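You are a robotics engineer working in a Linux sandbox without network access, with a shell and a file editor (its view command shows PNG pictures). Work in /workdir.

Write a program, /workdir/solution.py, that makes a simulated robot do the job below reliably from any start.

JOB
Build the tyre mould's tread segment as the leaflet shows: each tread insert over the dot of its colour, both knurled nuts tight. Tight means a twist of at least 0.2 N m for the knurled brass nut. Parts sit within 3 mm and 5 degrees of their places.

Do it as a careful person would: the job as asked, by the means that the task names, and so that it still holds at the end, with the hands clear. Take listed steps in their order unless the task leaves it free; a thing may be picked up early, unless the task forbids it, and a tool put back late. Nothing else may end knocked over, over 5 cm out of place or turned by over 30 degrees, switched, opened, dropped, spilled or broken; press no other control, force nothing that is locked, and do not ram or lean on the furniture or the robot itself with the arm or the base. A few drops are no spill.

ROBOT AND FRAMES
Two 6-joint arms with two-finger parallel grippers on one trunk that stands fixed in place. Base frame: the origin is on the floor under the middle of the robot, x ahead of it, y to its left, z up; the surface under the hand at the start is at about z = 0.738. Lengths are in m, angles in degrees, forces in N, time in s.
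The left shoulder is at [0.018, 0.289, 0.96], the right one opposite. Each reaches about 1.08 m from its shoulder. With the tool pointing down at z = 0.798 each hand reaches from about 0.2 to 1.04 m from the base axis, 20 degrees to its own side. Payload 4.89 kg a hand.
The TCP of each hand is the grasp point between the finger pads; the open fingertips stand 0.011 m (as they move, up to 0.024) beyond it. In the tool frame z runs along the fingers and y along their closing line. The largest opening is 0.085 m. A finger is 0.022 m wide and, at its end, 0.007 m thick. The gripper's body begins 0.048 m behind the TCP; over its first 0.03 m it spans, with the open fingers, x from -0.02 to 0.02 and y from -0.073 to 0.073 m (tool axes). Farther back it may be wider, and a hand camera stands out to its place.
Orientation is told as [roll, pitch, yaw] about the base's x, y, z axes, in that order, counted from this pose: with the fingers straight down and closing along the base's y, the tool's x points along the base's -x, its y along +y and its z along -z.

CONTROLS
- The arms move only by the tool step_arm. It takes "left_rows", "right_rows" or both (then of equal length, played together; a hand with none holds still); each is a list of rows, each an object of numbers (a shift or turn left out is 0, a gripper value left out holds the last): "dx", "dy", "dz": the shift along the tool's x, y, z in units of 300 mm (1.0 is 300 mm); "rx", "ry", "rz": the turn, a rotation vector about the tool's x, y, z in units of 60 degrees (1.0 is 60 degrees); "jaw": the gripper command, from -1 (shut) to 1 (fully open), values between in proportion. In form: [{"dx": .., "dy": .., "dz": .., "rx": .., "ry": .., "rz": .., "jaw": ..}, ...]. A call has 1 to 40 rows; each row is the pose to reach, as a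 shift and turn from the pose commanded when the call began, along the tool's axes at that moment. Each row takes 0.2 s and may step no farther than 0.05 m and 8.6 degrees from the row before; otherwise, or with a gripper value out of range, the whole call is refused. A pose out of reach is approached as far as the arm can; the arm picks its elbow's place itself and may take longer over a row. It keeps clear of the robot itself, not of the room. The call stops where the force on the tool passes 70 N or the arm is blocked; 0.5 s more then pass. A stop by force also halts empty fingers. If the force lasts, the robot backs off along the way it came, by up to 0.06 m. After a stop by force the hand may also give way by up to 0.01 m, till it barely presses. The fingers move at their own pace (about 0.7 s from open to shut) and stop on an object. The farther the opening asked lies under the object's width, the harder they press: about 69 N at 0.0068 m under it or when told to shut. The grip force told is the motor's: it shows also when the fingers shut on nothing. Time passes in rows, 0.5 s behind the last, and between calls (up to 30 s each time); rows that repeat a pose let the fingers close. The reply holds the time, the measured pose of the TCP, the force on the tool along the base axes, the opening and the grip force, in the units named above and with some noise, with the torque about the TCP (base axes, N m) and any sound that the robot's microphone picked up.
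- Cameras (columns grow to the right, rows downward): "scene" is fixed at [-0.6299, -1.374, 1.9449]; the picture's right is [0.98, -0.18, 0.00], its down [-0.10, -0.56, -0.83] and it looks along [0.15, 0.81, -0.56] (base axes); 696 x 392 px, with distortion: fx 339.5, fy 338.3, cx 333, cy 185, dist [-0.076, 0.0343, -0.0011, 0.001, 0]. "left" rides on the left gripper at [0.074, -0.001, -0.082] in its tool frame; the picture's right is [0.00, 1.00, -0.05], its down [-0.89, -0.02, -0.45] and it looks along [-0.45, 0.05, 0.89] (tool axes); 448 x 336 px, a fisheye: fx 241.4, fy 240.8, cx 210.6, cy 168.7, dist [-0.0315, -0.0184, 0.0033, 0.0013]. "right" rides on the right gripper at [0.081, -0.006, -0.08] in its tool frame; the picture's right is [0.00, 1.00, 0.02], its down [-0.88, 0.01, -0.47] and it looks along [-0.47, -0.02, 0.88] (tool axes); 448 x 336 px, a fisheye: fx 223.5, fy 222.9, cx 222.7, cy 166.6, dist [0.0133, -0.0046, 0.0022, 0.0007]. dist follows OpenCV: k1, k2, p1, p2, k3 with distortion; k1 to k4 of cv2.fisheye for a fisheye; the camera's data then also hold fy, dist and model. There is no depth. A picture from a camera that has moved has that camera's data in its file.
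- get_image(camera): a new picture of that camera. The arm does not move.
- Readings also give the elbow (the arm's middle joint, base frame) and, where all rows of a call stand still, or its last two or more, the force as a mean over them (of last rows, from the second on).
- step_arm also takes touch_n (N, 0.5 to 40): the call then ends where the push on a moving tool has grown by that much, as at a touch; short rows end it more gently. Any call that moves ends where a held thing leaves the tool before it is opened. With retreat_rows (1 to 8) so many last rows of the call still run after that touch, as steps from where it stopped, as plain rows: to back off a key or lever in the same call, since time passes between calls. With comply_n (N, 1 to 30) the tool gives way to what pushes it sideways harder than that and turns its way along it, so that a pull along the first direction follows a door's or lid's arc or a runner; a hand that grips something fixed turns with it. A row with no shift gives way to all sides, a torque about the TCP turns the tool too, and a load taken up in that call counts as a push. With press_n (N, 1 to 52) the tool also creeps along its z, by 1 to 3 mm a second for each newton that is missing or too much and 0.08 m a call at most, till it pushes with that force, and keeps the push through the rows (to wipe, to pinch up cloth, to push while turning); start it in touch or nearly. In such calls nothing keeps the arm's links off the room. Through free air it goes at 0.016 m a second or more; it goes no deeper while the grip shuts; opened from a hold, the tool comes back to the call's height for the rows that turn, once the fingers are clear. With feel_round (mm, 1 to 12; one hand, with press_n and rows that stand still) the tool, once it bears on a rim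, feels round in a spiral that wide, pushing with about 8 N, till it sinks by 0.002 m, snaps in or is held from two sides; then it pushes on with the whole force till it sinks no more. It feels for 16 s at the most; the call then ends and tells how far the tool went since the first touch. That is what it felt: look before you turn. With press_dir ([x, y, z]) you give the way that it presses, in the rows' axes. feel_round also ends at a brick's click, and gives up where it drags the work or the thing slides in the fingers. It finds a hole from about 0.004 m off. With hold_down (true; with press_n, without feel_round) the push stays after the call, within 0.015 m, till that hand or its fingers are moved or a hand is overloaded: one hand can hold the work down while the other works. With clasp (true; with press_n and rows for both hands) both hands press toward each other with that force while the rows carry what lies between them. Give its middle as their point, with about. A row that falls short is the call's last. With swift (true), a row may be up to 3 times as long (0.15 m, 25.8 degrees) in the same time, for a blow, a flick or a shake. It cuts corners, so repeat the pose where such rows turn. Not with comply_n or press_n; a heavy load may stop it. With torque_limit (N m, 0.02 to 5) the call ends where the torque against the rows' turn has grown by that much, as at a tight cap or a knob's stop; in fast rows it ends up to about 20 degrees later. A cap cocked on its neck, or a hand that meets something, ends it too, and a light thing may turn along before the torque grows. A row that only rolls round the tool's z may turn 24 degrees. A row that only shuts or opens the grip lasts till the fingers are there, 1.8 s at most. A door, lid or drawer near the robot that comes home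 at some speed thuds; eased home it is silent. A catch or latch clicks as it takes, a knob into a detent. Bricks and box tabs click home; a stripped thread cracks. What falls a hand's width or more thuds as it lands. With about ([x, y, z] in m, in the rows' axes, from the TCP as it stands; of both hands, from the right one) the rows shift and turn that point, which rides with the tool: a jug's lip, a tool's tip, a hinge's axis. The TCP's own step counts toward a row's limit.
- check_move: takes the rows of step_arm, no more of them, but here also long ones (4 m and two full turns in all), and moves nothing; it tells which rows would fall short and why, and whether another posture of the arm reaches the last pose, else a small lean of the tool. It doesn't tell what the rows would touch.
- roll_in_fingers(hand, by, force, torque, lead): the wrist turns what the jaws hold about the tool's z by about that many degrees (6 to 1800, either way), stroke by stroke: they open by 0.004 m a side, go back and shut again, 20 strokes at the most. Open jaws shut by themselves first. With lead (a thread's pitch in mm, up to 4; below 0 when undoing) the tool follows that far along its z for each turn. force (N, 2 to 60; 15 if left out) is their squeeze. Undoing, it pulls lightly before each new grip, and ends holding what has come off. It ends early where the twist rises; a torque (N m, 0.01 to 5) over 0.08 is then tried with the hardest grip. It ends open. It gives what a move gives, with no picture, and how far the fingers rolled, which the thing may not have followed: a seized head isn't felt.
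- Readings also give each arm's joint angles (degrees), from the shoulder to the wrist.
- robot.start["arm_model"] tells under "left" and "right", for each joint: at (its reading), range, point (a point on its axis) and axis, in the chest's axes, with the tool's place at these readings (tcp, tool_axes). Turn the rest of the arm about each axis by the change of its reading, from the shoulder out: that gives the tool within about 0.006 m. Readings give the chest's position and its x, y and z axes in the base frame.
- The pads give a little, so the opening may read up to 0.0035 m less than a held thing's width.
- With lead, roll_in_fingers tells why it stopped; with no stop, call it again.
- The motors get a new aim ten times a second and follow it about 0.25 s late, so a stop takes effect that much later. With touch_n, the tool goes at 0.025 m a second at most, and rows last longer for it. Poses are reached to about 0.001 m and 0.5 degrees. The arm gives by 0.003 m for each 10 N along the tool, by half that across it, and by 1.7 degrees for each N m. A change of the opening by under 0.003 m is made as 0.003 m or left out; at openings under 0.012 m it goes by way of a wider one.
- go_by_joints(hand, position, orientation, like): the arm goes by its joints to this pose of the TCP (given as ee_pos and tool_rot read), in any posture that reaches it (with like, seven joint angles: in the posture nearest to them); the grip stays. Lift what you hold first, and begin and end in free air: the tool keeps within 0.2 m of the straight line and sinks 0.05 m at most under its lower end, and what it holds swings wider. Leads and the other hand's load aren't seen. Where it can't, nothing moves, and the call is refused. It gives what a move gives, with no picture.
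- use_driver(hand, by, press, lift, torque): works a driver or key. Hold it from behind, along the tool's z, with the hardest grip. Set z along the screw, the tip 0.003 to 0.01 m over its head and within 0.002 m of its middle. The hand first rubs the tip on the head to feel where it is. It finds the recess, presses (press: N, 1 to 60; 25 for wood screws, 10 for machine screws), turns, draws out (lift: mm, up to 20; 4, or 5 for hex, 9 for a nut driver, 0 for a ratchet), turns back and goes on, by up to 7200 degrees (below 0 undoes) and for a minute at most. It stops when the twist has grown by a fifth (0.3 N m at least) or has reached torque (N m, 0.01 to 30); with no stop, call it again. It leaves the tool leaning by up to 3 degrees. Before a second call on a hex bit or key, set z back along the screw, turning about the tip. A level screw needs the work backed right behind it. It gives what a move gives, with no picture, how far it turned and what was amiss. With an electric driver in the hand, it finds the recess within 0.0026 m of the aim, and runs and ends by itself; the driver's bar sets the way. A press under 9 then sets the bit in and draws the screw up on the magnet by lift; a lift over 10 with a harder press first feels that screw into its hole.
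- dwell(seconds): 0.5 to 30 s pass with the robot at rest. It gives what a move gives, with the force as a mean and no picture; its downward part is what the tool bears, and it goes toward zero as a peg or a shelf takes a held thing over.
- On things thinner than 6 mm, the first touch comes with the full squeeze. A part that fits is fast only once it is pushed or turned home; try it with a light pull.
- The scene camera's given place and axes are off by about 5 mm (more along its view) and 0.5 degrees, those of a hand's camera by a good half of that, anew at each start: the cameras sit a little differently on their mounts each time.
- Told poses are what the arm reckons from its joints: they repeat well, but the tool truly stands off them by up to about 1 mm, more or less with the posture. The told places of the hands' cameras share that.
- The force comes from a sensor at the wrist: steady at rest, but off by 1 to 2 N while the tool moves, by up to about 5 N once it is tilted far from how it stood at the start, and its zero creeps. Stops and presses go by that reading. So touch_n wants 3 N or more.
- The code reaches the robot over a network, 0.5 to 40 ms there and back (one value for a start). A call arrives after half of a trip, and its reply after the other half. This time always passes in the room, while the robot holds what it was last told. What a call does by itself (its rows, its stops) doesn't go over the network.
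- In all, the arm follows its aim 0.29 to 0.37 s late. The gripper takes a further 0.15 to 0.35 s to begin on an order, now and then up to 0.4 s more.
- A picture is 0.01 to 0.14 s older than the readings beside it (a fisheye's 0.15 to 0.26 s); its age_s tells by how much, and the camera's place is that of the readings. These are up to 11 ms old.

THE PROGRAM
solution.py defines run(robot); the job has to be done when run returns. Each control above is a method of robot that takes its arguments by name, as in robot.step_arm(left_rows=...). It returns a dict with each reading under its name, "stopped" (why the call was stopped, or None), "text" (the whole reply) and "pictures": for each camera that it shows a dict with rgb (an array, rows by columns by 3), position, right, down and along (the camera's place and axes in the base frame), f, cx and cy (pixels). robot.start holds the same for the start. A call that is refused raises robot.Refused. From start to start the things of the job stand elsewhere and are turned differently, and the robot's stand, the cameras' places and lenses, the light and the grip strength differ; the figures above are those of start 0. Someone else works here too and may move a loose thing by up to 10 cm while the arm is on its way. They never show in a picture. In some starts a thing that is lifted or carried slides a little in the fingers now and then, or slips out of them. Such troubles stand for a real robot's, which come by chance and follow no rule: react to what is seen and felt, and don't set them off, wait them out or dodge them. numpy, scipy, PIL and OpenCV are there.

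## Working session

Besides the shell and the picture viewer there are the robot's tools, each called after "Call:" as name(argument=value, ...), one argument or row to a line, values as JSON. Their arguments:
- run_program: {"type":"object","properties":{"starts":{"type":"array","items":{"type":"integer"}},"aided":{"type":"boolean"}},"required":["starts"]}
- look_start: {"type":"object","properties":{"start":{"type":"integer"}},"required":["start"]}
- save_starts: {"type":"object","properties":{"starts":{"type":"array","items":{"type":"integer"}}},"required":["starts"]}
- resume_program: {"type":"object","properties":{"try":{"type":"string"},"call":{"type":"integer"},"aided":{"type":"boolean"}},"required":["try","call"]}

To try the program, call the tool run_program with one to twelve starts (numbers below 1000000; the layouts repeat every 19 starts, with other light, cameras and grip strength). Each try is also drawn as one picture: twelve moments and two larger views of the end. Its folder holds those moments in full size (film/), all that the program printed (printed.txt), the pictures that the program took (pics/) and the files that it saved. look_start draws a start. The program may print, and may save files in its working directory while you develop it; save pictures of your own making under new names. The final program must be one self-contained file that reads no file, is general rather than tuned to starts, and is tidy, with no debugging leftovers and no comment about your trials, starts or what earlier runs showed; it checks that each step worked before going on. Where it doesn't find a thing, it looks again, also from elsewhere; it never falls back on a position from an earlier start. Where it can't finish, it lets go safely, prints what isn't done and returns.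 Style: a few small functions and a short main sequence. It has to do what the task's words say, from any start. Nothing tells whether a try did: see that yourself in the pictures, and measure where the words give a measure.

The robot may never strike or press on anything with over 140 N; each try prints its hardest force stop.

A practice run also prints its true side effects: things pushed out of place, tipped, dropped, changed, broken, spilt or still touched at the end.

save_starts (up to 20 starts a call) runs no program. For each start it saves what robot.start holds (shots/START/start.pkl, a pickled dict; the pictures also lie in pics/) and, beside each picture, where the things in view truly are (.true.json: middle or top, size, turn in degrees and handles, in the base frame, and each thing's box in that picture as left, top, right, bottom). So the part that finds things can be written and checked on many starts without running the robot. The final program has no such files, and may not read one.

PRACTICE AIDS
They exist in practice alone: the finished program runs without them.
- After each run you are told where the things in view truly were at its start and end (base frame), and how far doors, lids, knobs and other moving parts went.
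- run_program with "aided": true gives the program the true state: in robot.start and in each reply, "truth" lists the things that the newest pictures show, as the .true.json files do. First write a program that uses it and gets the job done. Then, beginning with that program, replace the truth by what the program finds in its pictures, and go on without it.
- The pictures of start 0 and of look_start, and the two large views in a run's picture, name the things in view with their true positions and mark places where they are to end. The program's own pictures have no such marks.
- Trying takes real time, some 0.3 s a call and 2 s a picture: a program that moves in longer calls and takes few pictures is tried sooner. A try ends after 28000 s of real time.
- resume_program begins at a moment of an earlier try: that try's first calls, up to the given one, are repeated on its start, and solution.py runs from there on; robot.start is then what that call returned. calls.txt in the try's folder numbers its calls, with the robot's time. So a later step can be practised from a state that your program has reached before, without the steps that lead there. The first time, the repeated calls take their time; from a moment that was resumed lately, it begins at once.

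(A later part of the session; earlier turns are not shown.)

Call:
run_program(
  starts=[1,4,5,9,10,11,12,13,15,16,17,18],
  aided=true,
)

```text
start 1: the program ran to its end; ended at 2803 s after 1480 calls; force stops 0; side effects: none; picture: runs/015_start1/film.png
truly, at the start (base frame, m): red-dot tread insert middle [0.596, -0.33, 0.765], turned 87.0 degrees; brass stud pin middle [0.372, -0.145, 0.748], turned 161.0 degrees; yellow-dot tread insert middle [0.677, 0.217, 0.761], turned -163.0 degrees; brass stud pin middle [0.48, -0.252, 0.76], turned 148.0 degrees; green-dot tread insert middle [0.785, 0.247, 0.759], turned -95.0 degrees; blue-dot tread insert middle [0.654, 0.284, 0.762], turned -154.0 degrees; brass stud pin middle [0.668, -0.19, 0.76], turned -82.0 degrees; white-dot tread insert middle [0.596, 0.238, 0.765], turned -14.0 degrees; brass stud pin middle [0.345, -0.253, 0.748], turned -98.0 degrees; steel dowel middle [0.53, -0.02, 0.76], turned 98.0 degrees; steel dowel middle [0.729, -0.09, 0.739], turned 79.0 degrees; steel dowel middle [0.675, -0.25, 0.749], turned -85.0 degrees; steel dowel middle [0.686, -0.353, 0.749], turned -110.0 degrees; blue shoulder plate middle [0.513, 0.154, 0.771], turned 77.0 degrees; black end clamp middle [0.399, -0.034, 0.757], turned 162.0 degrees; blue shoulder plate middle [0.462, -0.119, 0.771], turned 68.0 degrees
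truly, at the end (base frame, m): red-dot tread insert middle [0.628, 0.064, 0.787], turned -104.0 degrees; brass stud pin middle [0.592, -0.087, 0.801], turned -93.0 degrees; yellow-dot tread insert middle [0.62, 0.028, 0.783], turned -104.0 degrees; brass stud pin middle [0.629, 0.064, 0.801], turned -115.0 degrees; green-dot tread insert middle [0.611, -0.011, 0.781], turned -104.0 degrees; blue-dot tread insert middle [0.601, -0.051, 0.784], turned -104.0 degrees; brass stud pin middle [0.62, 0.027, 0.793], turned -24.0 degrees; white-dot tread insert middle [0.592, -0.087, 0.787], turned -104.0 degrees; brass stud pin middle [0.601, -0.051, 0.794], turned -20.0 degrees; blue shoulder plate middle [0.646, -0.019, 0.793], turned 76.0 degrees; black end clamp middle [0.569, 0.266, 0.769], turned 0.0 degrees; blue shoulder plate middle [0.575, -0.002, 0.793], turned -104.0 degrees; black end clamp middle [0.638, 0.101, 0.791], turned 76.0 degrees; knurled brass nut middle [0.609, -0.234, 0.754], turned 57.0 degrees; knurled brass nut middle [0.39, -0.175, 0.748], turned 82.0 degrees; mould kit board middle [0.586, -0.004, 0.749], turned -104.0 degrees
Trying again: the green slipped out of the fingers.
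Trying again: the white slipped out of the fingers.
Trying again: the dowel slipped out of the fingers.
Trying again: there is no way to grip the dowel.
Trying again: there is no way to grip the dowel.
Trying again: there is no way to grip the dowel.
Trying again: there is no way to grip the dowel.
Trying again: the plate slipped out of the fingers.
Trying again: the plate slipped out of the fingers.
Trying again: the plate slipped out of the fingers.
Trying again: something is in the way of the plate.
Trying again: the plate did not go in.
Trying again: the clamp slipped out of the fingers.
Trying again: the clamp did not go in.
Trying again: the clamp did not go in.
Trying again: the clamp did not go in.
CRASH

start 4: the program ran to its end; ended at 1222 s after 692 calls; force stops 0; side effects: none; picture: runs/015_start4/film.png
truly, at the start (base frame, m): red-dot tread insert middle [0.649, -0.245, 0.77], turned 163.0 degrees; brass stud pin middle [0.604, -0.266, 0.765], turned 20.0 degrees; yellow-dot tread insert middle [0.468, 0.232, 0.766], turned 137.0 degrees; brass stud pin middle [0.406, -0.279, 0.765], turned -175.0 degrees; green-dot tread insert middle [0.486, 0.301, 0.76], turned -41.0 degrees; blue-dot tread insert middle [0.498, 0.129, 0.766], turned 93.0 degrees; brass stud pin middle [0.377, -0.333, 0.753], turned -159.0 degrees; white-dot tread insert middle [0.666, 0.144, 0.77], turned -90.0 degrees; brass stud pin middle [0.356, -0.359, 0.753], turned 141.0 degrees; steel dowel middle [0.485, -0.268, 0.765], turned 17.0 degrees; steel dowel middle [0.629, -0.132, 0.765], turned -5.0 degrees; steel dowel middle [0.653, -0.377, 0.765], turned 35.0 degrees; steel dowel middle [0.669, -0.206, 0.753], turned -46.0 degrees; blue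 shoulder plate middle [0.431, 0.054, 0.776], turned 83.0 degrees; black end clamp middle [0.53, 0.195, 0.773], turned -59.0 degrees; blue shoulder plate middle [0.428, -0.16, 0.776], turned 77.0 degrees
truly, at the end (base frame, m): red-dot tread insert middle [0.559, 0.007, 0.791], turned -92.0 degrees; brass stud pin middle [0.56, 0.007, 0.804], turned 106.0 degrees; yellow-dot tread insert middle [0.559, -0.029, 0.787], turned -91.0 degrees; brass stud pin middle [0.559, -0.029, 0.797], turned -146.0 degrees; green-dot tread insert middle [0.558, -0.067, 0.785], turned -91.0 degrees; blue-dot tread insert middle [0.557, -0.107, 0.788], turned -91.0 degrees; brass stud pin middle [0.557, -0.108, 0.797], turned -81.0 degrees; white-dot tread insert middle [0.556, -0.144, 0.791], turned -91.0 degrees; brass stud pin middle [0.556, -0.144, 0.805], turned -115.0 degrees; blue shoulder plate middle [0.594, -0.067, 0.797], turned 89.0 degrees; black end clamp middle [0.556, -0.179, 0.794], turned -91.0 degrees; blue shoulder plate middle [0.522, -0.066, 0.797], turned 89.0 degrees; black end clamp middle [0.56, 0.044, 0.794], turned 89.0 degrees; knurled brass nut middle [0.367, -0.242, 0.747], turned 64.0 degrees; mould kit board middle [0.533, -0.067, 0.753], turned -91.0 degrees; mould carrier middle [0.558, -0.067, 0.788], turned -91.0 degrees
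Trying again: the clamp slipped out of the fingers.
Trying again: the nut slipped out of the fingers.
CRASH

start 5: the program ran to its end; ended at 1372 s after 751 calls; force stops 0; side effects: segment carrier was pushed out of place; segment board was pushed out of place; picture: runs/015_start5/film.png
truly, at the start (base frame, m): red-dot tread insert middle [0.512, 0.362, 0.774], turned 170.0 degrees; brass stud pin middle [0.646, 0.076, 0.758], turned 76.0 degrees; yellow-dot tread insert middle [0.432, 0.365, 0.77], turned -90.0 degrees; brass stud pin middle [0.384, -0.194, 0.758], turned -125.0 degrees; green-dot tread insert middle [0.574, 0.483, 0.766], turned 20.0 degrees; blue-dot tread insert middle [0.423, 0.429, 0.771], turned -50.0 degrees; brass stud pin middle [0.678, -0.06, 0.758], turned -5.0 degrees; white-dot tread insert middle [0.337, 0.407, 0.774], turned -60.0 degrees; brass stud pin middle [0.625, 0.041, 0.769], turned -77.0 degrees; steel dowel middle [0.321, 0.104, 0.758], turned -114.0 degrees; steel dowel middle [0.442, 0.095, 0.769], turned 39.0 degrees; steel dowel middle [0.505, -0.161, 0.769], turned 70.0 degrees; steel dowel middle [0.394, -0.093, 0.758], turned -141.0 degrees; blue shoulder plate middle [0.341, 0.237, 0.778], turned -46.0 degrees; black end clamp middle [0.629, -0.025, 0.777], turned 163.0 degrees; blue shoulder plate middle [0.419, 0.055, 0.78], turned 105.0 degrees
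truly, at the end (base frame, m): red-dot tread insert middle [0.387, 0.342, 0.795], turned -64.0 degrees; brass stud pin middle [0.402, 0.31, 0.801], turned 27.0 degrees; yellow-dot tread insert middle [0.402, 0.31, 0.791], turned -64.0 degrees; brass stud pin middle [0.451, 0.209, 0.808], turned -29.0 degrees; green-dot tread insert middle [0.419, 0.277, 0.789], turned -64.0 degrees; blue-dot tread insert middle [0.435, 0.241, 0.791], turned -65.0 degrees; brass stud pin middle [0.435, 0.241, 0.801], turned 126.0 degrees; white-dot tread insert middle [0.451, 0.209, 0.795], turned -65.0 degrees; brass stud pin middle [0.387, 0.342, 0.807], turned -124.0 degrees; steel dowel middle [0.363, 0.312, 0.779], turned -59.0 degrees; steel dowel middle [0.441, 0.23, 0.806], turned -49.0 degrees; steel dowel middle [0.502, -0.267, 0.769], turned 65.0 degrees; steel dowel middle [0.426, 0.343, 0.779], turned 50.0 degrees; blue shoulder plate middle [0.37, 0.144, 0.778], turned -52.0 degrees; black end clamp middle [0.637, -0.141, 0.777], turned 159.0 degrees; blue shoulder plate middle [0.434, -0.044, 0.78], turned 101.0 degrees
Trying again: the dowel slipped out of the fingers.
Trying again: something is in the way of the dowel.
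Trying again: the fingers met something on their way to the dowel.
Giving up: no loose dowel was found. Not done: dowel, dowel, plate, plate, clamp, clamp, nut, nut.

start 9: the program ran to its end; ended at 2010 s after 1022 calls; force stops 0; side effects: none; picture: runs/015_start9/film.png
truly, at the start (base frame, m): red-dot tread insert middle [0.632, 0.116, 0.774], turned 39.0 degrees; brass stud pin middle [0.638, -0.214, 0.768], turned -11.0 degrees; yellow-dot tread insert middle [0.488, 0.165, 0.77], turned 117.0 degrees; brass stud pin middle [0.418, -0.148, 0.768], turned -153.0 degrees; green-dot tread insert middle [0.512, 0.253, 0.763], turned -88.0 degrees; blue-dot tread insert middle [0.555, 0.19, 0.77], turned 87.0 degrees; brass stud pin middle [0.486, -0.351, 0.768], turned 0.0 degrees; white-dot tread insert middle [0.514, 0.1, 0.774], turned -176.0 degrees; brass stud pin middle [0.672, -0.382, 0.757], turned -45.0 degrees; steel dowel middle [0.409, -0.438, 0.769], turned -98.0 degrees; steel dowel middle [0.371, -0.396, 0.757], turned 112.0 degrees; steel dowel middle [0.385, -0.181, 0.748], turned -95.0 degrees; steel dowel middle [0.403, -0.397, 0.769], turned 110.0 degrees; blue shoulder plate middle [0.469, 0.0, 0.78], turned 95.0 degrees; black end clamp middle [0.594, -0.425, 0.777], turned -12.0 degrees; blue shoulder plate middle [0.457, -0.215, 0.78], turned 100.0 degrees
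truly, at the end (base frame, m): red-dot tread insert middle [0.592, -0.02, 0.795], turned -98.0 degrees; brass stud pin middle [0.573, -0.171, 0.809], turned -153.0 degrees; yellow-dot tread insert middle [0.588, -0.056, 0.791], turned -97.0 degrees; brass stud pin middle [0.588, -0.056, 0.801], turned -85.0 degrees; green-dot tread insert middle [0.583, -0.094, 0.789], turned -97.0 degrees; blue-dot tread insert middle [0.578, -0.134, 0.792], turned -97.0 degrees; brass stud pin middle [0.592, -0.02, 0.808], turned 82.0 degrees; white-dot tread insert middle [0.573, -0.171, 0.795], turned -97.0 degrees; brass stud pin middle [0.578, -0.134, 0.801], turned 53.0 degrees; blue shoulder plate middle [0.547, -0.089, 0.801], turned 83.0 degrees; black end clamp middle [0.597, 0.016, 0.798], turned 83.0 degrees; blue shoulder plate middle [0.619, -0.099, 0.801], turned 82.0 degrees; black end clamp middle [0.486, 0.139, 0.777], turned 0.0 degrees; knurled brass nut middle [0.406, -0.323, 0.763], turned 108.0 degrees; knurled brass nut middle [0.379, -0.24, 0.751], turned 143.0 degrees
Trying again: the green slipped out of the fingers.
Trying again: the pin slipped out of the fingers.
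Trying again: the plate slipped out of the fingers.
Trying again: the fingers met something on their way to the plate.
Trying again: the fingers met something on their way to the plate.
Trying again: the clamp slipped out of the fingers.
Trying again: something is in the way of the clamp.
Trying again: the left arm was stopped: stopped in row 29 (left hand): the arm was blocked (forearm on something outside); the commanded pose is now the measured one.
Trying again: the clamp did not go in.
Trying again: the clamp did not go in.
Trying again: the clamp did not go in.
Giving up: the clamp would not go home. Not done: clamp, clamp, nut, nut.

start 10: the program ran to its end; ended at 2161 s after 1026 calls; force stops 0; side effects: none; picture: runs/015_start10/film.png
truly, at the start (base frame, m): red-dot tread insert middle [0.537, 0.291, 0.765], turned -15.0 degrees; brass stud pin middle [0.519, -0.3, 0.76], turned 66.0 degrees; yellow-dot tread insert middle [0.417, 0.259, 0.761], turned -68.0 degrees; brass stud pin middle [0.708, -0.042, 0.76], turned 75.0 degrees; green-dot tread insert middle [0.617, 0.296, 0.759], turned 111.0 degrees; blue-dot tread insert middle [0.561, 0.199, 0.761], turned -95.0 degrees; brass stud pin middle [0.443, -0.118, 0.748], turned 126.0 degrees; white-dot tread insert middle [0.636, 0.223, 0.765], turned -69.0 degrees; brass stud pin middle [0.446, -0.268, 0.748], turned -46.0 degrees; steel dowel middle [0.473, -0.267, 0.749], turned -13.0 degrees; steel dowel middle [0.42, -0.238, 0.749], turned 120.0 degrees; steel dowel middle [0.705, -0.177, 0.76], turned -135.0 degrees; steel dowel middle [0.735, -0.188, 0.749], turned -155.0 degrees; blue shoulder plate middle [0.455, 0.116, 0.77], turned 93.0 degrees; black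 end clamp middle [0.442, -0.182, 0.761], turned 36.0 degrees; blue shoulder plate middle [0.501, -0.127, 0.77], turned 113.0 degrees
truly, at the end (base frame, m): red-dot tread insert middle [0.592, 0.066, 0.785], turned -83.0 degrees; brass stud pin middle [0.592, 0.066, 0.798], turned 162.0 degrees; yellow-dot tread insert middle [0.596, 0.031, 0.782], turned -83.0 degrees; brass stud pin middle [0.606, -0.045, 0.791], turned 156.0 degrees; green-dot tread insert middle [0.601, -0.006, 0.78], turned -83.0 degrees; blue-dot tread insert middle [0.605, -0.045, 0.782], turned -84.0 degrees; brass stud pin middle [0.597, 0.031, 0.791], turned 163.0 degrees; white-dot tread insert middle [0.609, -0.08, 0.785], turned -83.0 degrees; brass stud pin middle [0.609, -0.081, 0.799], turned 86.0 degrees; blue shoulder plate middle [0.566, -0.01, 0.791], turned -83.0 degrees; black end clamp middle [0.588, 0.102, 0.789], turned 96.0 degrees; blue shoulder plate middle [0.635, -0.002, 0.791], turned -83.0 degrees; black end clamp middle [0.614, -0.114, 0.789], turned -84.0 degrees; knurled brass nut middle [0.587, 0.107, 0.817], turned 57.0 degrees; knurled brass nut middle [0.614, -0.119, 0.817], turned -69.0 degrees; teal work t-shirt middle [0.675, 0.716, 0.75], its own corners (two of the hem, then the upper outer ends) [[0.61, 0.867, 0.748], [0.702, 0.878, 0.749], [0.767, 0.783, 0.749], [0.568, 0.759, 0.749]], the middle of its top edge [0.652, 0.898, 0.741], 29% lying open
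Trying again: the blue slipped out of the fingers.
Trying again: the pin slipped out of the fingers.
Trying again: the fingers did not find the pin.
Trying again: the fingers did not find the pin.
Trying again: the dowel slipped out of the fingers.
Trying again: the plate slipped out of the fingers.
Trying again: the clamp slipped out of the fingers.
The tread segment is built and both nuts are tight.

start 11: the program ran to its end; ended at 2161 s after 1174 calls; force stops 0; side effects: none; picture: runs/015_start11/film.png
truly, at the start (base frame, m): red-dot tread insert middle [0.407, 0.104, 0.773], turned -167.0 degrees; brass stud pin middle [0.656, 0.104, 0.768], turned 127.0 degrees; yellow-dot tread insert middle [0.502, 0.354, 0.77], turned -79.0 degrees; brass stud pin middle [0.676, -0.167, 0.768], turned 128.0 degrees; green-dot tread insert middle [0.548, 0.468, 0.768], turned 11.0 degrees; blue-dot tread insert middle [0.45, 0.423, 0.77], turned 172.0 degrees; brass stud pin middle [0.639, -0.129, 0.768], turned 95.0 degrees; white-dot tread insert middle [0.384, 0.416, 0.773], turned 32.0 degrees; brass stud pin middle [0.659, 0.005, 0.768], turned 150.0 degrees; steel dowel middle [0.684, 0.023, 0.769], turned 96.0 degrees; steel dowel middle [0.418, -0.018, 0.757], turned 45.0 degrees; steel dowel middle [0.71, 0.024, 0.757], turned -86.0 degrees; steel dowel middle [0.427, -0.194, 0.757], turned -162.0 degrees; blue shoulder plate middle [0.397, 0.257, 0.779], turned -83.0 degrees; black end clamp middle [0.657, -0.046, 0.777], turned -146.0 degrees; blue shoulder plate middle [0.476, -0.013, 0.779], turned 85.0 degrees
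truly, at the end (base frame, m): red-dot tread insert middle [0.545, 0.215, 0.795], turned -79.0 degrees; brass stud pin middle [0.551, 0.18, 0.801], turned 70.0 degrees; yellow-dot tread insert middle [0.551, 0.179, 0.791], turned -79.0 degrees; brass stud pin middle [0.567, 0.102, 0.801], turned -145.0 degrees; green-dot tread insert middle [0.559, 0.142, 0.789], turned -79.0 degrees; blue-dot tread insert middle [0.567, 0.102, 0.791], turned -79.0 degrees; brass stud pin middle [0.544, 0.215, 0.808], turned 180.0 degrees; white-dot tread insert middle [0.574, 0.066, 0.795], turned -78.0 degrees; brass stud pin middle [0.574, 0.066, 0.809], turned 135.0 degrees; blue shoulder plate middle [0.594, 0.148, 0.801], turned -79.0 degrees; black end clamp middle [0.537, 0.252, 0.798], turned 101.0 degrees; blue shoulder plate middle [0.523, 0.135, 0.801], turned 102.0 degrees; black end clamp middle [0.756, -0.153, 0.77], turned 53.0 degrees; knurled brass nut middle [0.433, -0.132, 0.751], turned -127.0 degrees; knurled brass nut middle [0.418, -0.073, 0.751], turned 15.0 degrees; teal work t-shirt middle [0.58, 0.867, 0.758], its own corners (two of the hem, then the upper outer ends) [[0.505, 1.013, 0.756], [0.596, 1.031, 0.757], [0.668, 0.94, 0.757], [0.471, 0.902, 0.757]], the middle of its top edge [0.545, 1.047, 0.749], 29% lying open
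Trying again: the pin slipped out of the fingers.
Trying again: the dowel slipped out of the fingers.
Trying again: the plate slipped out of the fingers.
Trying again: the fingers met something on their way to the plate.
Trying again: the clamp slipped out of the fingers.
Trying again: the fingers did not find the clamp.
Trying again: the fingers did not find the clamp.
Trying again: the fingers did not find the clamp.
Trying again: the fingers did not find the clamp.
Trying again: the fingers met something on their way to the clamp.
Trying again: the fingers did not find the clamp.
Giving up: the clamp would not go home. Not done: clamp, nut, nut.

start 12: the program ran to its end; ended at 1881 s after 992 calls; force stops 0; side effects: none; picture: runs/015_start12/film.png
truly, at the start (base frame, m): red-dot tread insert middle [0.763, 0.328, 0.758], turned 113.0 degrees; brass stud pin middle [0.387, -0.099, 0.747], turned -103.0 degrees; yellow-dot tread insert middle [0.528, 0.268, 0.759], turned -177.0 degrees; brass stud pin middle [0.708, -0.342, 0.747], turned -66.0 degrees; green-dot tread insert middle [0.715, 0.241, 0.758], turned 3.0 degrees; blue-dot tread insert middle [0.636, 0.291, 0.76], turned 51.0 degrees; brass stud pin middle [0.398, -0.034, 0.747], turned -15.0 degrees; white-dot tread insert middle [0.595, 0.195, 0.763], turned 64.0 degrees; brass stud pin middle [0.593, -0.312, 0.758], turned -99.0 degrees; steel dowel middle [0.672, -0.117, 0.759], turned 39.0 degrees; steel dowel middle [0.688, -0.074, 0.759], turned -154.0 degrees; steel dowel middle [0.461, -0.235, 0.759], turned 73.0 degrees; steel dowel middle [0.447, -0.091, 0.759], turned 1.0 degrees; blue shoulder plate middle [0.508, 0.1, 0.769], turned 79.0 degrees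; black end clamp middle [0.672, -0.202, 0.766], turned -27.0 degrees; blue shoulder plate middle [0.469, -0.117, 0.769], turned 71.0 degrees
truly, at the end (base frame, m): red-dot tread insert middle [0.626, 0.051, 0.784], turned -100.0 degrees; brass stud pin middle [0.607, -0.061, 0.79], turned -53.0 degrees; yellow-dot tread insert middle [0.619, 0.016, 0.781], turned -100.0 degrees; brass stud pin middle [0.601, -0.096, 0.798], turned 14.0 degrees; green-dot tread insert middle [0.613, -0.021, 0.779], turned -100.0 degrees; blue-dot tread insert middle [0.607, -0.06, 0.781], turned -100.0 degrees; brass stud pin middle [0.619, 0.016, 0.79], turned 34.0 degrees; white-dot tread insert middle [0.601, -0.096, 0.784], turned -100.0 degrees; brass stud pin middle [0.625, 0.051, 0.797], turned 3.0 degrees; blue shoulder plate middle [0.578, -0.015, 0.79], turned 81.0 degrees; black end clamp middle [0.553, 0.241, 0.766], turned -180.0 degrees; blue shoulder plate middle [0.648, -0.027, 0.79], turned 80.0 degrees; black end clamp middle [0.631, 0.088, 0.787], turned 80.0 degrees; knurled brass nut middle [0.418, -0.304, 0.752], turned 139.0 degrees; knurled brass nut middle [0.447, -0.013, 0.744], turned 75.0 degrees
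Trying again: the plate slipped out of the fingers.
Trying again: the fingers did not find the plate.
Trying again: the fingers met something on their way to the plate.
Trying again: the plate slipped out of the fingers.
Trying again: the clamp slipped out of the fingers.
Trying again: the clamp did not go in.
Trying again: the clamp did not go in.
Trying again: the clamp did not go in.
Trying again: the clamp did not go in.
Trying again: the clamp did not go in.
Trying again: the clamp did not go in.
Giving up: the clamp would not go home. Not done: clamp, nut, nut.

start 13: the program ran to its end; ended at 1382 s after 693 calls; force stops 0; side effects: none; picture: runs/015_start13/film.png
truly, at the start (base frame, m): red-dot tread insert middle [0.617, 0.315, 0.763], turned 154.0 degrees; brass stud pin middle [0.406, -0.106, 0.746], turned -140.0 degrees; yellow-dot tread insert middle [0.393, 0.326, 0.759], turned 136.0 degrees; brass stud pin middle [0.654, 0.1, 0.758], turned 129.0 degrees; green-dot tread insert middle [0.469, 0.488, 0.746], turned 104.0 degrees; blue-dot tread insert middle [0.473, 0.393, 0.76], turned 174.0 degrees; brass stud pin middle [0.574, -0.216, 0.758], turned 124.0 degrees; white-dot tread insert middle [0.495, 0.29, 0.763], turned 117.0 degrees; brass stud pin middle [0.457, -0.12, 0.746], turned -166.0 degrees; steel dowel middle [0.649, -0.144, 0.759], turned -65.0 degrees; steel dowel middle [0.45, -0.187, 0.747], turned 80.0 degrees; steel dowel middle [0.432, -0.062, 0.738], turned -76.0 degrees; steel dowel middle [0.522, -0.153, 0.759], turned 92.0 degrees; blue shoulder plate middle [0.382, 0.156, 0.768], turned -17.0 degrees; black end clamp middle [0.711, -0.09, 0.767], turned 157.0 degrees; blue shoulder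 plate middle [0.47, 0.005, 0.769], turned 92.0 degrees
truly, at the end (base frame, m): red-dot tread insert middle [0.543, 0.195, 0.785], turned -76.0 degrees; brass stud pin middle [0.582, 0.048, 0.798], turned -65.0 degrees; yellow-dot tread insert middle [0.553, 0.16, 0.781], turned -76.0 degrees; green-dot tread insert middle [0.562, 0.123, 0.779], turned -75.0 degrees; blue-dot tread insert middle [0.572, 0.083, 0.781], turned -75.0 degrees; brass stud pin middle [0.553, 0.16, 0.791], turned -147.0 degrees; white-dot tread insert middle [0.581, 0.048, 0.785], turned -76.0 degrees; brass stud pin middle [0.572, 0.083, 0.791], turned -166.0 degrees; blue shoulder plate middle [0.597, 0.132, 0.791], turned -76.0 degrees; black end clamp middle [0.59, 0.014, 0.788], turned -75.0 degrees; blue shoulder plate middle [0.528, 0.113, 0.791], turned 105.0 degrees; black end clamp middle [0.534, 0.23, 0.788], turned 104.0 degrees; knurled brass nut middle [0.604, 0.001, 0.819], turned -126.0 degrees; teal work t-shirt middle [0.539, 0.847, 0.748], its own corners (two of the hem, then the upper outer ends) [[0.456, 0.988, 0.746], [0.545, 1.012, 0.747], [0.623, 0.926, 0.747], [0.428, 0.876, 0.747]], the middle of its top edge [0.493, 1.025, 0.739], 29% lying open; grey tote middle [0.534, 0.869, 0.763], turned -76.0 degrees; mould kit board middle [0.538, 0.116, 0.747], turned -76.0 degrees
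Trying again: the fingers met something on their way to the green.
Trying again: the nut slipped out of the fingers.
CRASH

start 15: the program ran to its end; ended at 977 s after 559 calls; force stops 0; side effects: none; picture: runs/015_start15/film.png
truly, at the start (base frame, m): red-dot tread insert middle [0.558, 0.231, 0.775], turned 92.0 degrees; brass stud pin middle [0.351, -0.2, 0.77], turned 64.0 degrees; yellow-dot tread insert middle [0.36, 0.284, 0.772], turned 1.0 degrees; brass stud pin middle [0.619, -0.26, 0.759], turned 71.0 degrees; green-dot tread insert middle [0.531, 0.381, 0.765], turned -77.0 degrees; blue-dot tread insert middle [0.449, 0.251, 0.772], turned -14.0 degrees; brass stud pin middle [0.51, -0.258, 0.77], turned 6.0 degrees; white-dot tread insert middle [0.441, 0.314, 0.775], turned 99.0 degrees; brass stud pin middle [0.585, -0.056, 0.759], turned 163.0 degrees; steel dowel middle [0.287, -0.013, 0.76], turned -134.0 degrees; steel dowel middle [0.484, -0.276, 0.771], turned 154.0 degrees; steel dowel middle [0.265, -0.123, 0.76], turned -49.0 degrees; steel dowel middle [0.54, -0.155, 0.771], turned 32.0 degrees; blue shoulder plate middle [0.342, 0.157, 0.781], turned -145.0 degrees; black end clamp middle [0.528, -0.194, 0.779], turned 58.0 degrees; blue shoulder plate middle [0.358, -0.095, 0.781], turned -110.0 degrees
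truly, at the end (base frame, m): red-dot tread insert middle [0.477, 0.095, 0.796], turned -94.0 degrees; brass stud pin middle [0.475, 0.06, 0.802], turned 166.0 degrees; yellow-dot tread insert middle [0.475, 0.06, 0.793], turned -93.0 degrees; brass stud pin middle [0.469, -0.053, 0.81], turned 159.0 degrees; green-dot tread insert middle [0.474, 0.022, 0.791], turned -92.0 degrees; blue-dot tread insert middle [0.471, -0.017, 0.793], turned -93.0 degrees; brass stud pin middle [0.477, 0.095, 0.809], turned 94.0 degrees; white-dot tread insert middle [0.469, -0.053, 0.796], turned -93.0 degrees; brass stud pin middle [0.471, -0.017, 0.802], turned -140.0 degrees; blue shoulder plate middle [0.438, 0.024, 0.802], turned 87.0 degrees; black end clamp middle [0.528, -0.194, 0.779], turned 58.0 degrees; blue shoulder plate middle [0.508, 0.02, 0.802], turned -93.0 degrees; black end clamp middle [0.261, -0.294, 0.767], turned -80.0 degrees; knurled brass nut middle [0.343, -0.261, 0.765], turned 96.0 degrees; knurled brass nut middle [0.259, -0.169, 0.753], turned 160.0 degrees; teal work t-shirt middle [0.67, 0.72, 0.761], its own corners (two of the hem, then the upper outer ends) [[0.633, 0.88, 0.759], [0.725, 0.876, 0.76], [0.773, 0.77, 0.761], [0.573, 0.781, 0.76]], the middle of its top edge [0.68, 0.904, 0.752], 29% lying open
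Trying again: the right arm fell short.
Trying again: the right arm fell short.
Trying again: the right arm fell short.
Trying again: the right arm fell short.
Trying again: the right arm fell short.
Trying again: the right arm fell short.
Giving up: the clamp would not go home. Not done: clamp, clamp, nut, nut.

start 16: the program ran to its end; ended at 1079 s after 602 calls; force stops 0; side effects: none; picture: runs/015_start16/film.png
truly, at the start (base frame, m): red-dot tread insert middle [0.383, 0.297, 0.763], turned 139.0 degrees; brass stud pin middle [0.402, -0.172, 0.747], turned 67.0 degrees; yellow-dot tread insert middle [0.408, 0.425, 0.76], turned 106.0 degrees; brass stud pin middle [0.391, 0.082, 0.747], turned -4.0 degrees; green-dot tread insert middle [0.564, 0.329, 0.758], turned 150.0 degrees; blue-dot tread insert middle [0.468, 0.328, 0.76], turned 132.0 degrees; brass stud pin middle [0.377, -0.128, 0.747], turned 153.0 degrees; white-dot tread insert middle [0.57, 0.42, 0.763], turned -75.0 degrees; brass stud pin middle [0.615, -0.056, 0.758], turned -8.0 degrees; steel dowel middle [0.643, 0.053, 0.759], turned 118.0 degrees; steel dowel middle [0.672, -0.156, 0.759], turned 174.0 degrees; steel dowel middle [0.634, 0.118, 0.759], turned 71.0 degrees; blue shoulder plate middle [0.384, 0.235, 0.769], turned -159.0 degrees; black end clamp middle [0.668, -0.047, 0.767], turned -18.0 degrees; blue shoulder plate middle [0.397, -0.032, 0.758], turned 101.0 degrees; black end clamp middle [0.745, -0.169, 0.755], turned 16.0 degrees
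truly, at the end (base frame, m): red-dot tread insert middle [0.54, 0.206, 0.785], turned -82.0 degrees; brass stud pin middle [0.545, 0.17, 0.791], turned 150.0 degrees; yellow-dot tread insert middle [0.545, 0.17, 0.781], turned -83.0 degrees; green-dot tread insert middle [0.55, 0.132, 0.779], turned -83.0 degrees; blue-dot tread insert middle [0.555, 0.092, 0.781], turned -82.0 degrees; brass stud pin middle [0.555, 0.092, 0.791], turned -138.0 degrees; brass stud pin middle [0.54, 0.206, 0.798], turned 74.0 degrees; blue shoulder plate middle [0.514, 0.127, 0.791], turned 97.0 degrees; black end clamp middle [0.535, 0.243, 0.788], turned 98.0 degrees; blue shoulder plate middle [0.585, 0.137, 0.791], turned 97.0 degrees; black end clamp middle [0.564, 0.022, 0.788], turned -82.0 degrees; knurled brass nut middle [0.472, -0.152, 0.752], turned 166.0 degrees; knurled brass nut middle [0.532, 0.226, 0.817], turned 168.0 degrees; mould kit board middle [0.525, 0.129, 0.747], turned -82.0 degrees; mould carrier middle [0.549, 0.132, 0.782], turned -82.0 degrees; teal work t-shirt middle [0.615, 0.855, 0.748], its own corners (two of the hem, then the upper outer ends) [[0.549, 1.005, 0.746], [0.64, 1.017, 0.747], [0.706, 0.923, 0.747], [0.508, 0.896, 0.747]], the middle of its top edge [0.59, 1.037, 0.739], 29% lying open
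Trying again: the nut slipped out of the fingers.
CRASH

start 17: the program ran to its end; ended at 1367 s after 739 calls; force stops 0; side effects: segment shoulder was dropped, not set down; picture: runs/015_start17/film.png
truly, at the start (base frame, m): red-dot tread insert middle [0.856, 0.172, 0.766], turned 9.0 degrees; yellow-dot tread insert middle [0.647, 0.231, 0.768], turned 116.0 degrees; brass stud pin middle [0.745, -0.243, 0.766], turned -136.0 degrees; green-dot tread insert middle [0.78, 0.246, 0.766], turned 41.0 degrees; blue-dot tread insert middle [0.583, 0.277, 0.768], turned -91.0 degrees; brass stud pin middle [0.708, -0.264, 0.766], turned 99.0 degrees; white-dot tread insert middle [0.676, 0.295, 0.771], turned -116.0 degrees; brass stud pin middle [0.656, -0.223, 0.748], turned -63.0 degrees; steel dowel middle [0.908, -0.074, 0.747], turned 104.0 degrees; steel dowel middle [0.62, -0.229, 0.756], turned 27.0 degrees; steel dowel middle [0.86, -0.052, 0.767], turned 102.0 degrees; steel dowel middle [0.683, -0.188, 0.767], turned -178.0 degrees; blue shoulder plate middle [0.608, 0.059, 0.777], turned -84.0 degrees; black end clamp middle [0.997, -0.22, 0.763], turned 179.0 degrees; blue shoulder plate middle [0.652, -0.108, 0.777], turned -15.0 degrees; black end clamp middle [0.888, -0.191, 0.775], turned -93.0 degrees
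truly, at the end (base frame, m): red-dot tread insert middle [0.752, 0.077, 0.792], turned -76.0 degrees; brass stud pin middle [0.778, -0.031, 0.798], turned 93.0 degrees; yellow-dot tread insert middle [0.76, 0.043, 0.788], turned -77.0 degrees; brass stud pin middle [0.76, 0.043, 0.798], turned -33.0 degrees; green-dot tread insert middle [0.768, 0.007, 0.786], turned -77.0 degrees; blue-dot tread insert middle [0.778, -0.031, 0.789], turned -77.0 degrees; brass stud pin middle [0.752, 0.077, 0.805], turned -154.0 degrees; white-dot tread insert middle [0.786, -0.065, 0.792], turned -77.0 degrees; brass stud pin middle [0.786, -0.066, 0.805], turned 90.0 degrees; steel dowel middle [0.748, -0.056, 0.776], turned -110.0 degrees; steel dowel middle [0.722, 0.054, 0.776], turned -164.0 degrees; blue shoulder plate middle [0.803, 0.015, 0.798], turned -77.0 degrees; black end clamp middle [0.997, -0.22, 0.763], turned 179.0 degrees; blue shoulder plate middle [0.685, -0.027, 0.762], turned 100.0 degrees; black end clamp middle [0.888, -0.191, 0.775], turned -93.0 degrees; knurled brass nut middle [0.651, -0.29, 0.75], turned -158.0 degrees
Trying again: the fingers did not find the pin.
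Trying again: the plate slipped out of the fingers.
Trying again: there is no way to grip the plate.
Trying again: there is no way to grip the plate.
Trying again: there is no way to grip the plate.
Trying again: there is no way to grip the plate.
Trying again: there is no way to grip the plate.
Giving up: the plate would not go home. Not done: plate, clamp, clamp, nut, nut.

start 18: the program ran to its end; ended at 1473 s after 803 calls; force stops 0; side effects: none; picture: runs/015_start18/film.png
truly, at the start (base frame, m): red-dot tread insert middle [0.365, 0.417, 0.767], turned -7.0 degrees; brass stud pin middle [0.373, -0.28, 0.767], turned -173.0 degrees; yellow-dot tread insert middle [0.457, 0.227, 0.769], turned -1.0 degrees; brass stud pin middle [0.639, 0.01, 0.756], turned -5.0 degrees; green-dot tread insert middle [0.58, 0.291, 0.767], turned 3.0 degrees; blue-dot tread insert middle [0.381, 0.313, 0.769], turned 93.0 degrees; brass stud pin middle [0.417, -0.248, 0.767], turned -24.0 degrees; white-dot tread insert middle [0.476, 0.319, 0.772], turned 121.0 degrees; brass stud pin middle [0.629, -0.06, 0.756], turned -47.0 degrees; steel dowel middle [0.596, -0.269, 0.768], turned -38.0 degrees; steel dowel middle [0.425, -0.179, 0.768], turned -161.0 degrees; steel dowel middle [0.645, -0.133, 0.757], turned -84.0 degrees; steel dowel middle [0.609, -0.097, 0.768], turned -161.0 degrees; blue shoulder plate middle [0.407, 0.147, 0.778], turned 81.0 degrees; black end clamp middle [0.567, -0.173, 0.776], turned 96.0 degrees; blue shoulder plate middle [0.371, -0.045, 0.778], turned -31.0 degrees
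truly, at the end (base frame, m): red-dot tread insert middle [0.512, 0.123, 0.793], turned -88.0 degrees; brass stud pin middle [0.516, 0.01, 0.799], turned 104.0 degrees; yellow-dot tread insert middle [0.514, 0.087, 0.79], turned -89.0 degrees; brass stud pin middle [0.513, 0.123, 0.806], turned 86.0 degrees; green-dot tread insert middle [0.514, 0.049, 0.788], turned -89.0 degrees; blue-dot tread insert middle [0.516, 0.01, 0.79], turned -89.0 degrees; brass stud pin middle [0.521, 0.089, 0.805], turned -162.0 degrees; white-dot tread insert middle [0.517, -0.026, 0.793], turned -89.0 degrees; brass stud pin middle [0.513, 0.085, 0.804], turned -146.0 degrees; steel dowel middle [0.596, -0.269, 0.768], turned -38.0 degrees; steel dowel middle [0.425, -0.179, 0.768], turned -161.0 degrees; steel dowel middle [0.645, -0.133, 0.757], turned -84.0 degrees; steel dowel middle [0.609, -0.097, 0.768], turned -161.0 degrees; blue shoulder plate middle [0.407, 0.147, 0.778], turned 81.0 degrees; black end clamp middle [0.567, -0.173, 0.776], turned 96.0 degrees; blue shoulder plate middle [0.371, -0.045, 0.778], turned -31.0 degrees
Trying again: the green slipped out of the fingers.
Trying again: the pin slipped out of the fingers.
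Trying again: the fingers did not find the pin.
Trying again: the pin did not go in.
Trying again: the pin did not go in.
Giving up: no loose pin was found. Not done: pin, dowel, dowel, dowel, dowel, plate, plate, clamp, clamp, nut, nut.
```

```bash
cd /workdir/dev && ls && wc -l s*.py && cat mk.sh && tail -30 ../runs/015_start4/log.txt
```

```text
all.sh
bak3
base.py
calls.py
data
ed.py
fin.py
ld.py
lg.sh
mk.sh
mkx.py
ortho.py
pics.py
prep.py
s1_core.py
s3_base.py
s4_shapes.py
s5_fit.py
s6_bench.py
s7_arm.py
s8_grip.py
s9_main.py
seats.py
t1.py
t10.py
t11.py
t12.py
t13.py
t14.py
t15.py
t16.py
t17.py
t18.py
t19.py
t2.py
t20.py
t21.py
t22.py
t23.py
t24.py
t25.py
t26.py
t27.py
t28.py
t29.py
t3.py
t30.py
t31.py
t32.py
t33.py
t34.py
t35.py
t36.py
t37.py
t38.py
t39.py
t4.py
t40.py
t41.py
t42.py
t43.py
t44.py
t5.py
t6.py
t7.py
t8.py
t9.py
trk.py
viz.py
x_asm.py
x_both.py
x_collect.py
x_common.py
x_drop.py
x_log.py
x_show.py
  171 s1_core.py
   80 s3_base.py
  144 s4_shapes.py
   92 s5_fit.py
  204 s6_bench.py
  234 s7_arm.py
  254 s8_grip.py
   79 s9_main.py
   15 seats.py
 1273 total
cd /workdir/dev; cat s[0-9]*.py $1 > ../solution.py; python -c "import ast;ast.parse(open('../solution.py').read())"; wc -l ../solution.py
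  File "solution.py", line 916, in locate
    survey(arms, missing)
    ~~~~~~^^^^^^^^^^^^^^^
  File "solution.py", line 908, in survey
    bench.find_fallen(views, missing[0])
    ~~~~~~~~~~~~~~~~~^^^^^^^^^^^^^^^^^^^
  File "solution.py", line 1297, in g
    r=f(*a,**k)
  File "solution.py", line 665, in find_fallen
    found = best_first(self.identify(point, [kind], views, 15 * MM) for point in points)[:4]
            ~~~~~~~~~~^^^^^^^^^^^^^^^^^^^^^^^^^^^^^^^^^^^^^^^^^^^^^^^^^^^^^^^^^^^^^^^^^^
  File "solution.py", line 689, in best_first
    return sorted(parts, key=lambda part: -part.score)
  File "solution.py", line 665, in <genexpr>
    found = best_first(self.identify(point, [kind], views, 15 * MM) for point in points)[:4]
                       ~~~~~~~~~~~~~^^^^^^^^^^^^^^^^^^^^^^^^^^^^^^^
  File "solution.py", line 636, in identify
    for support in self.supports(point, SHAPES[kind].extent.max() * self.size):
                   ~~~~~~~~~~~~~^^^^^^^^^^^^^^^^^^^^^^^^^^^^^^^^^^^^^^^^^^^^^^
  File "solution.py", line 602, in supports
    yield self.perch(point, min(0.5 * length, 0.03))
          ~~~~~~~~~~^^^^^^^^^^^^^^^^^^^^^^^^^^^^^^^^
  File "solution.py", line 615, in perch
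    return shift(*point[:2], heights.min()) @ turn(swing(Z, faces[heights.argmin(), :3]))
                             ~~~~~~~~~~~^^
    return umr_minimum(a, axis, None, out, keepdims, initial, where)
ValueError: zero-size array to reduction operation minimum which has no identity

[692 1222s] end cpu 243
```

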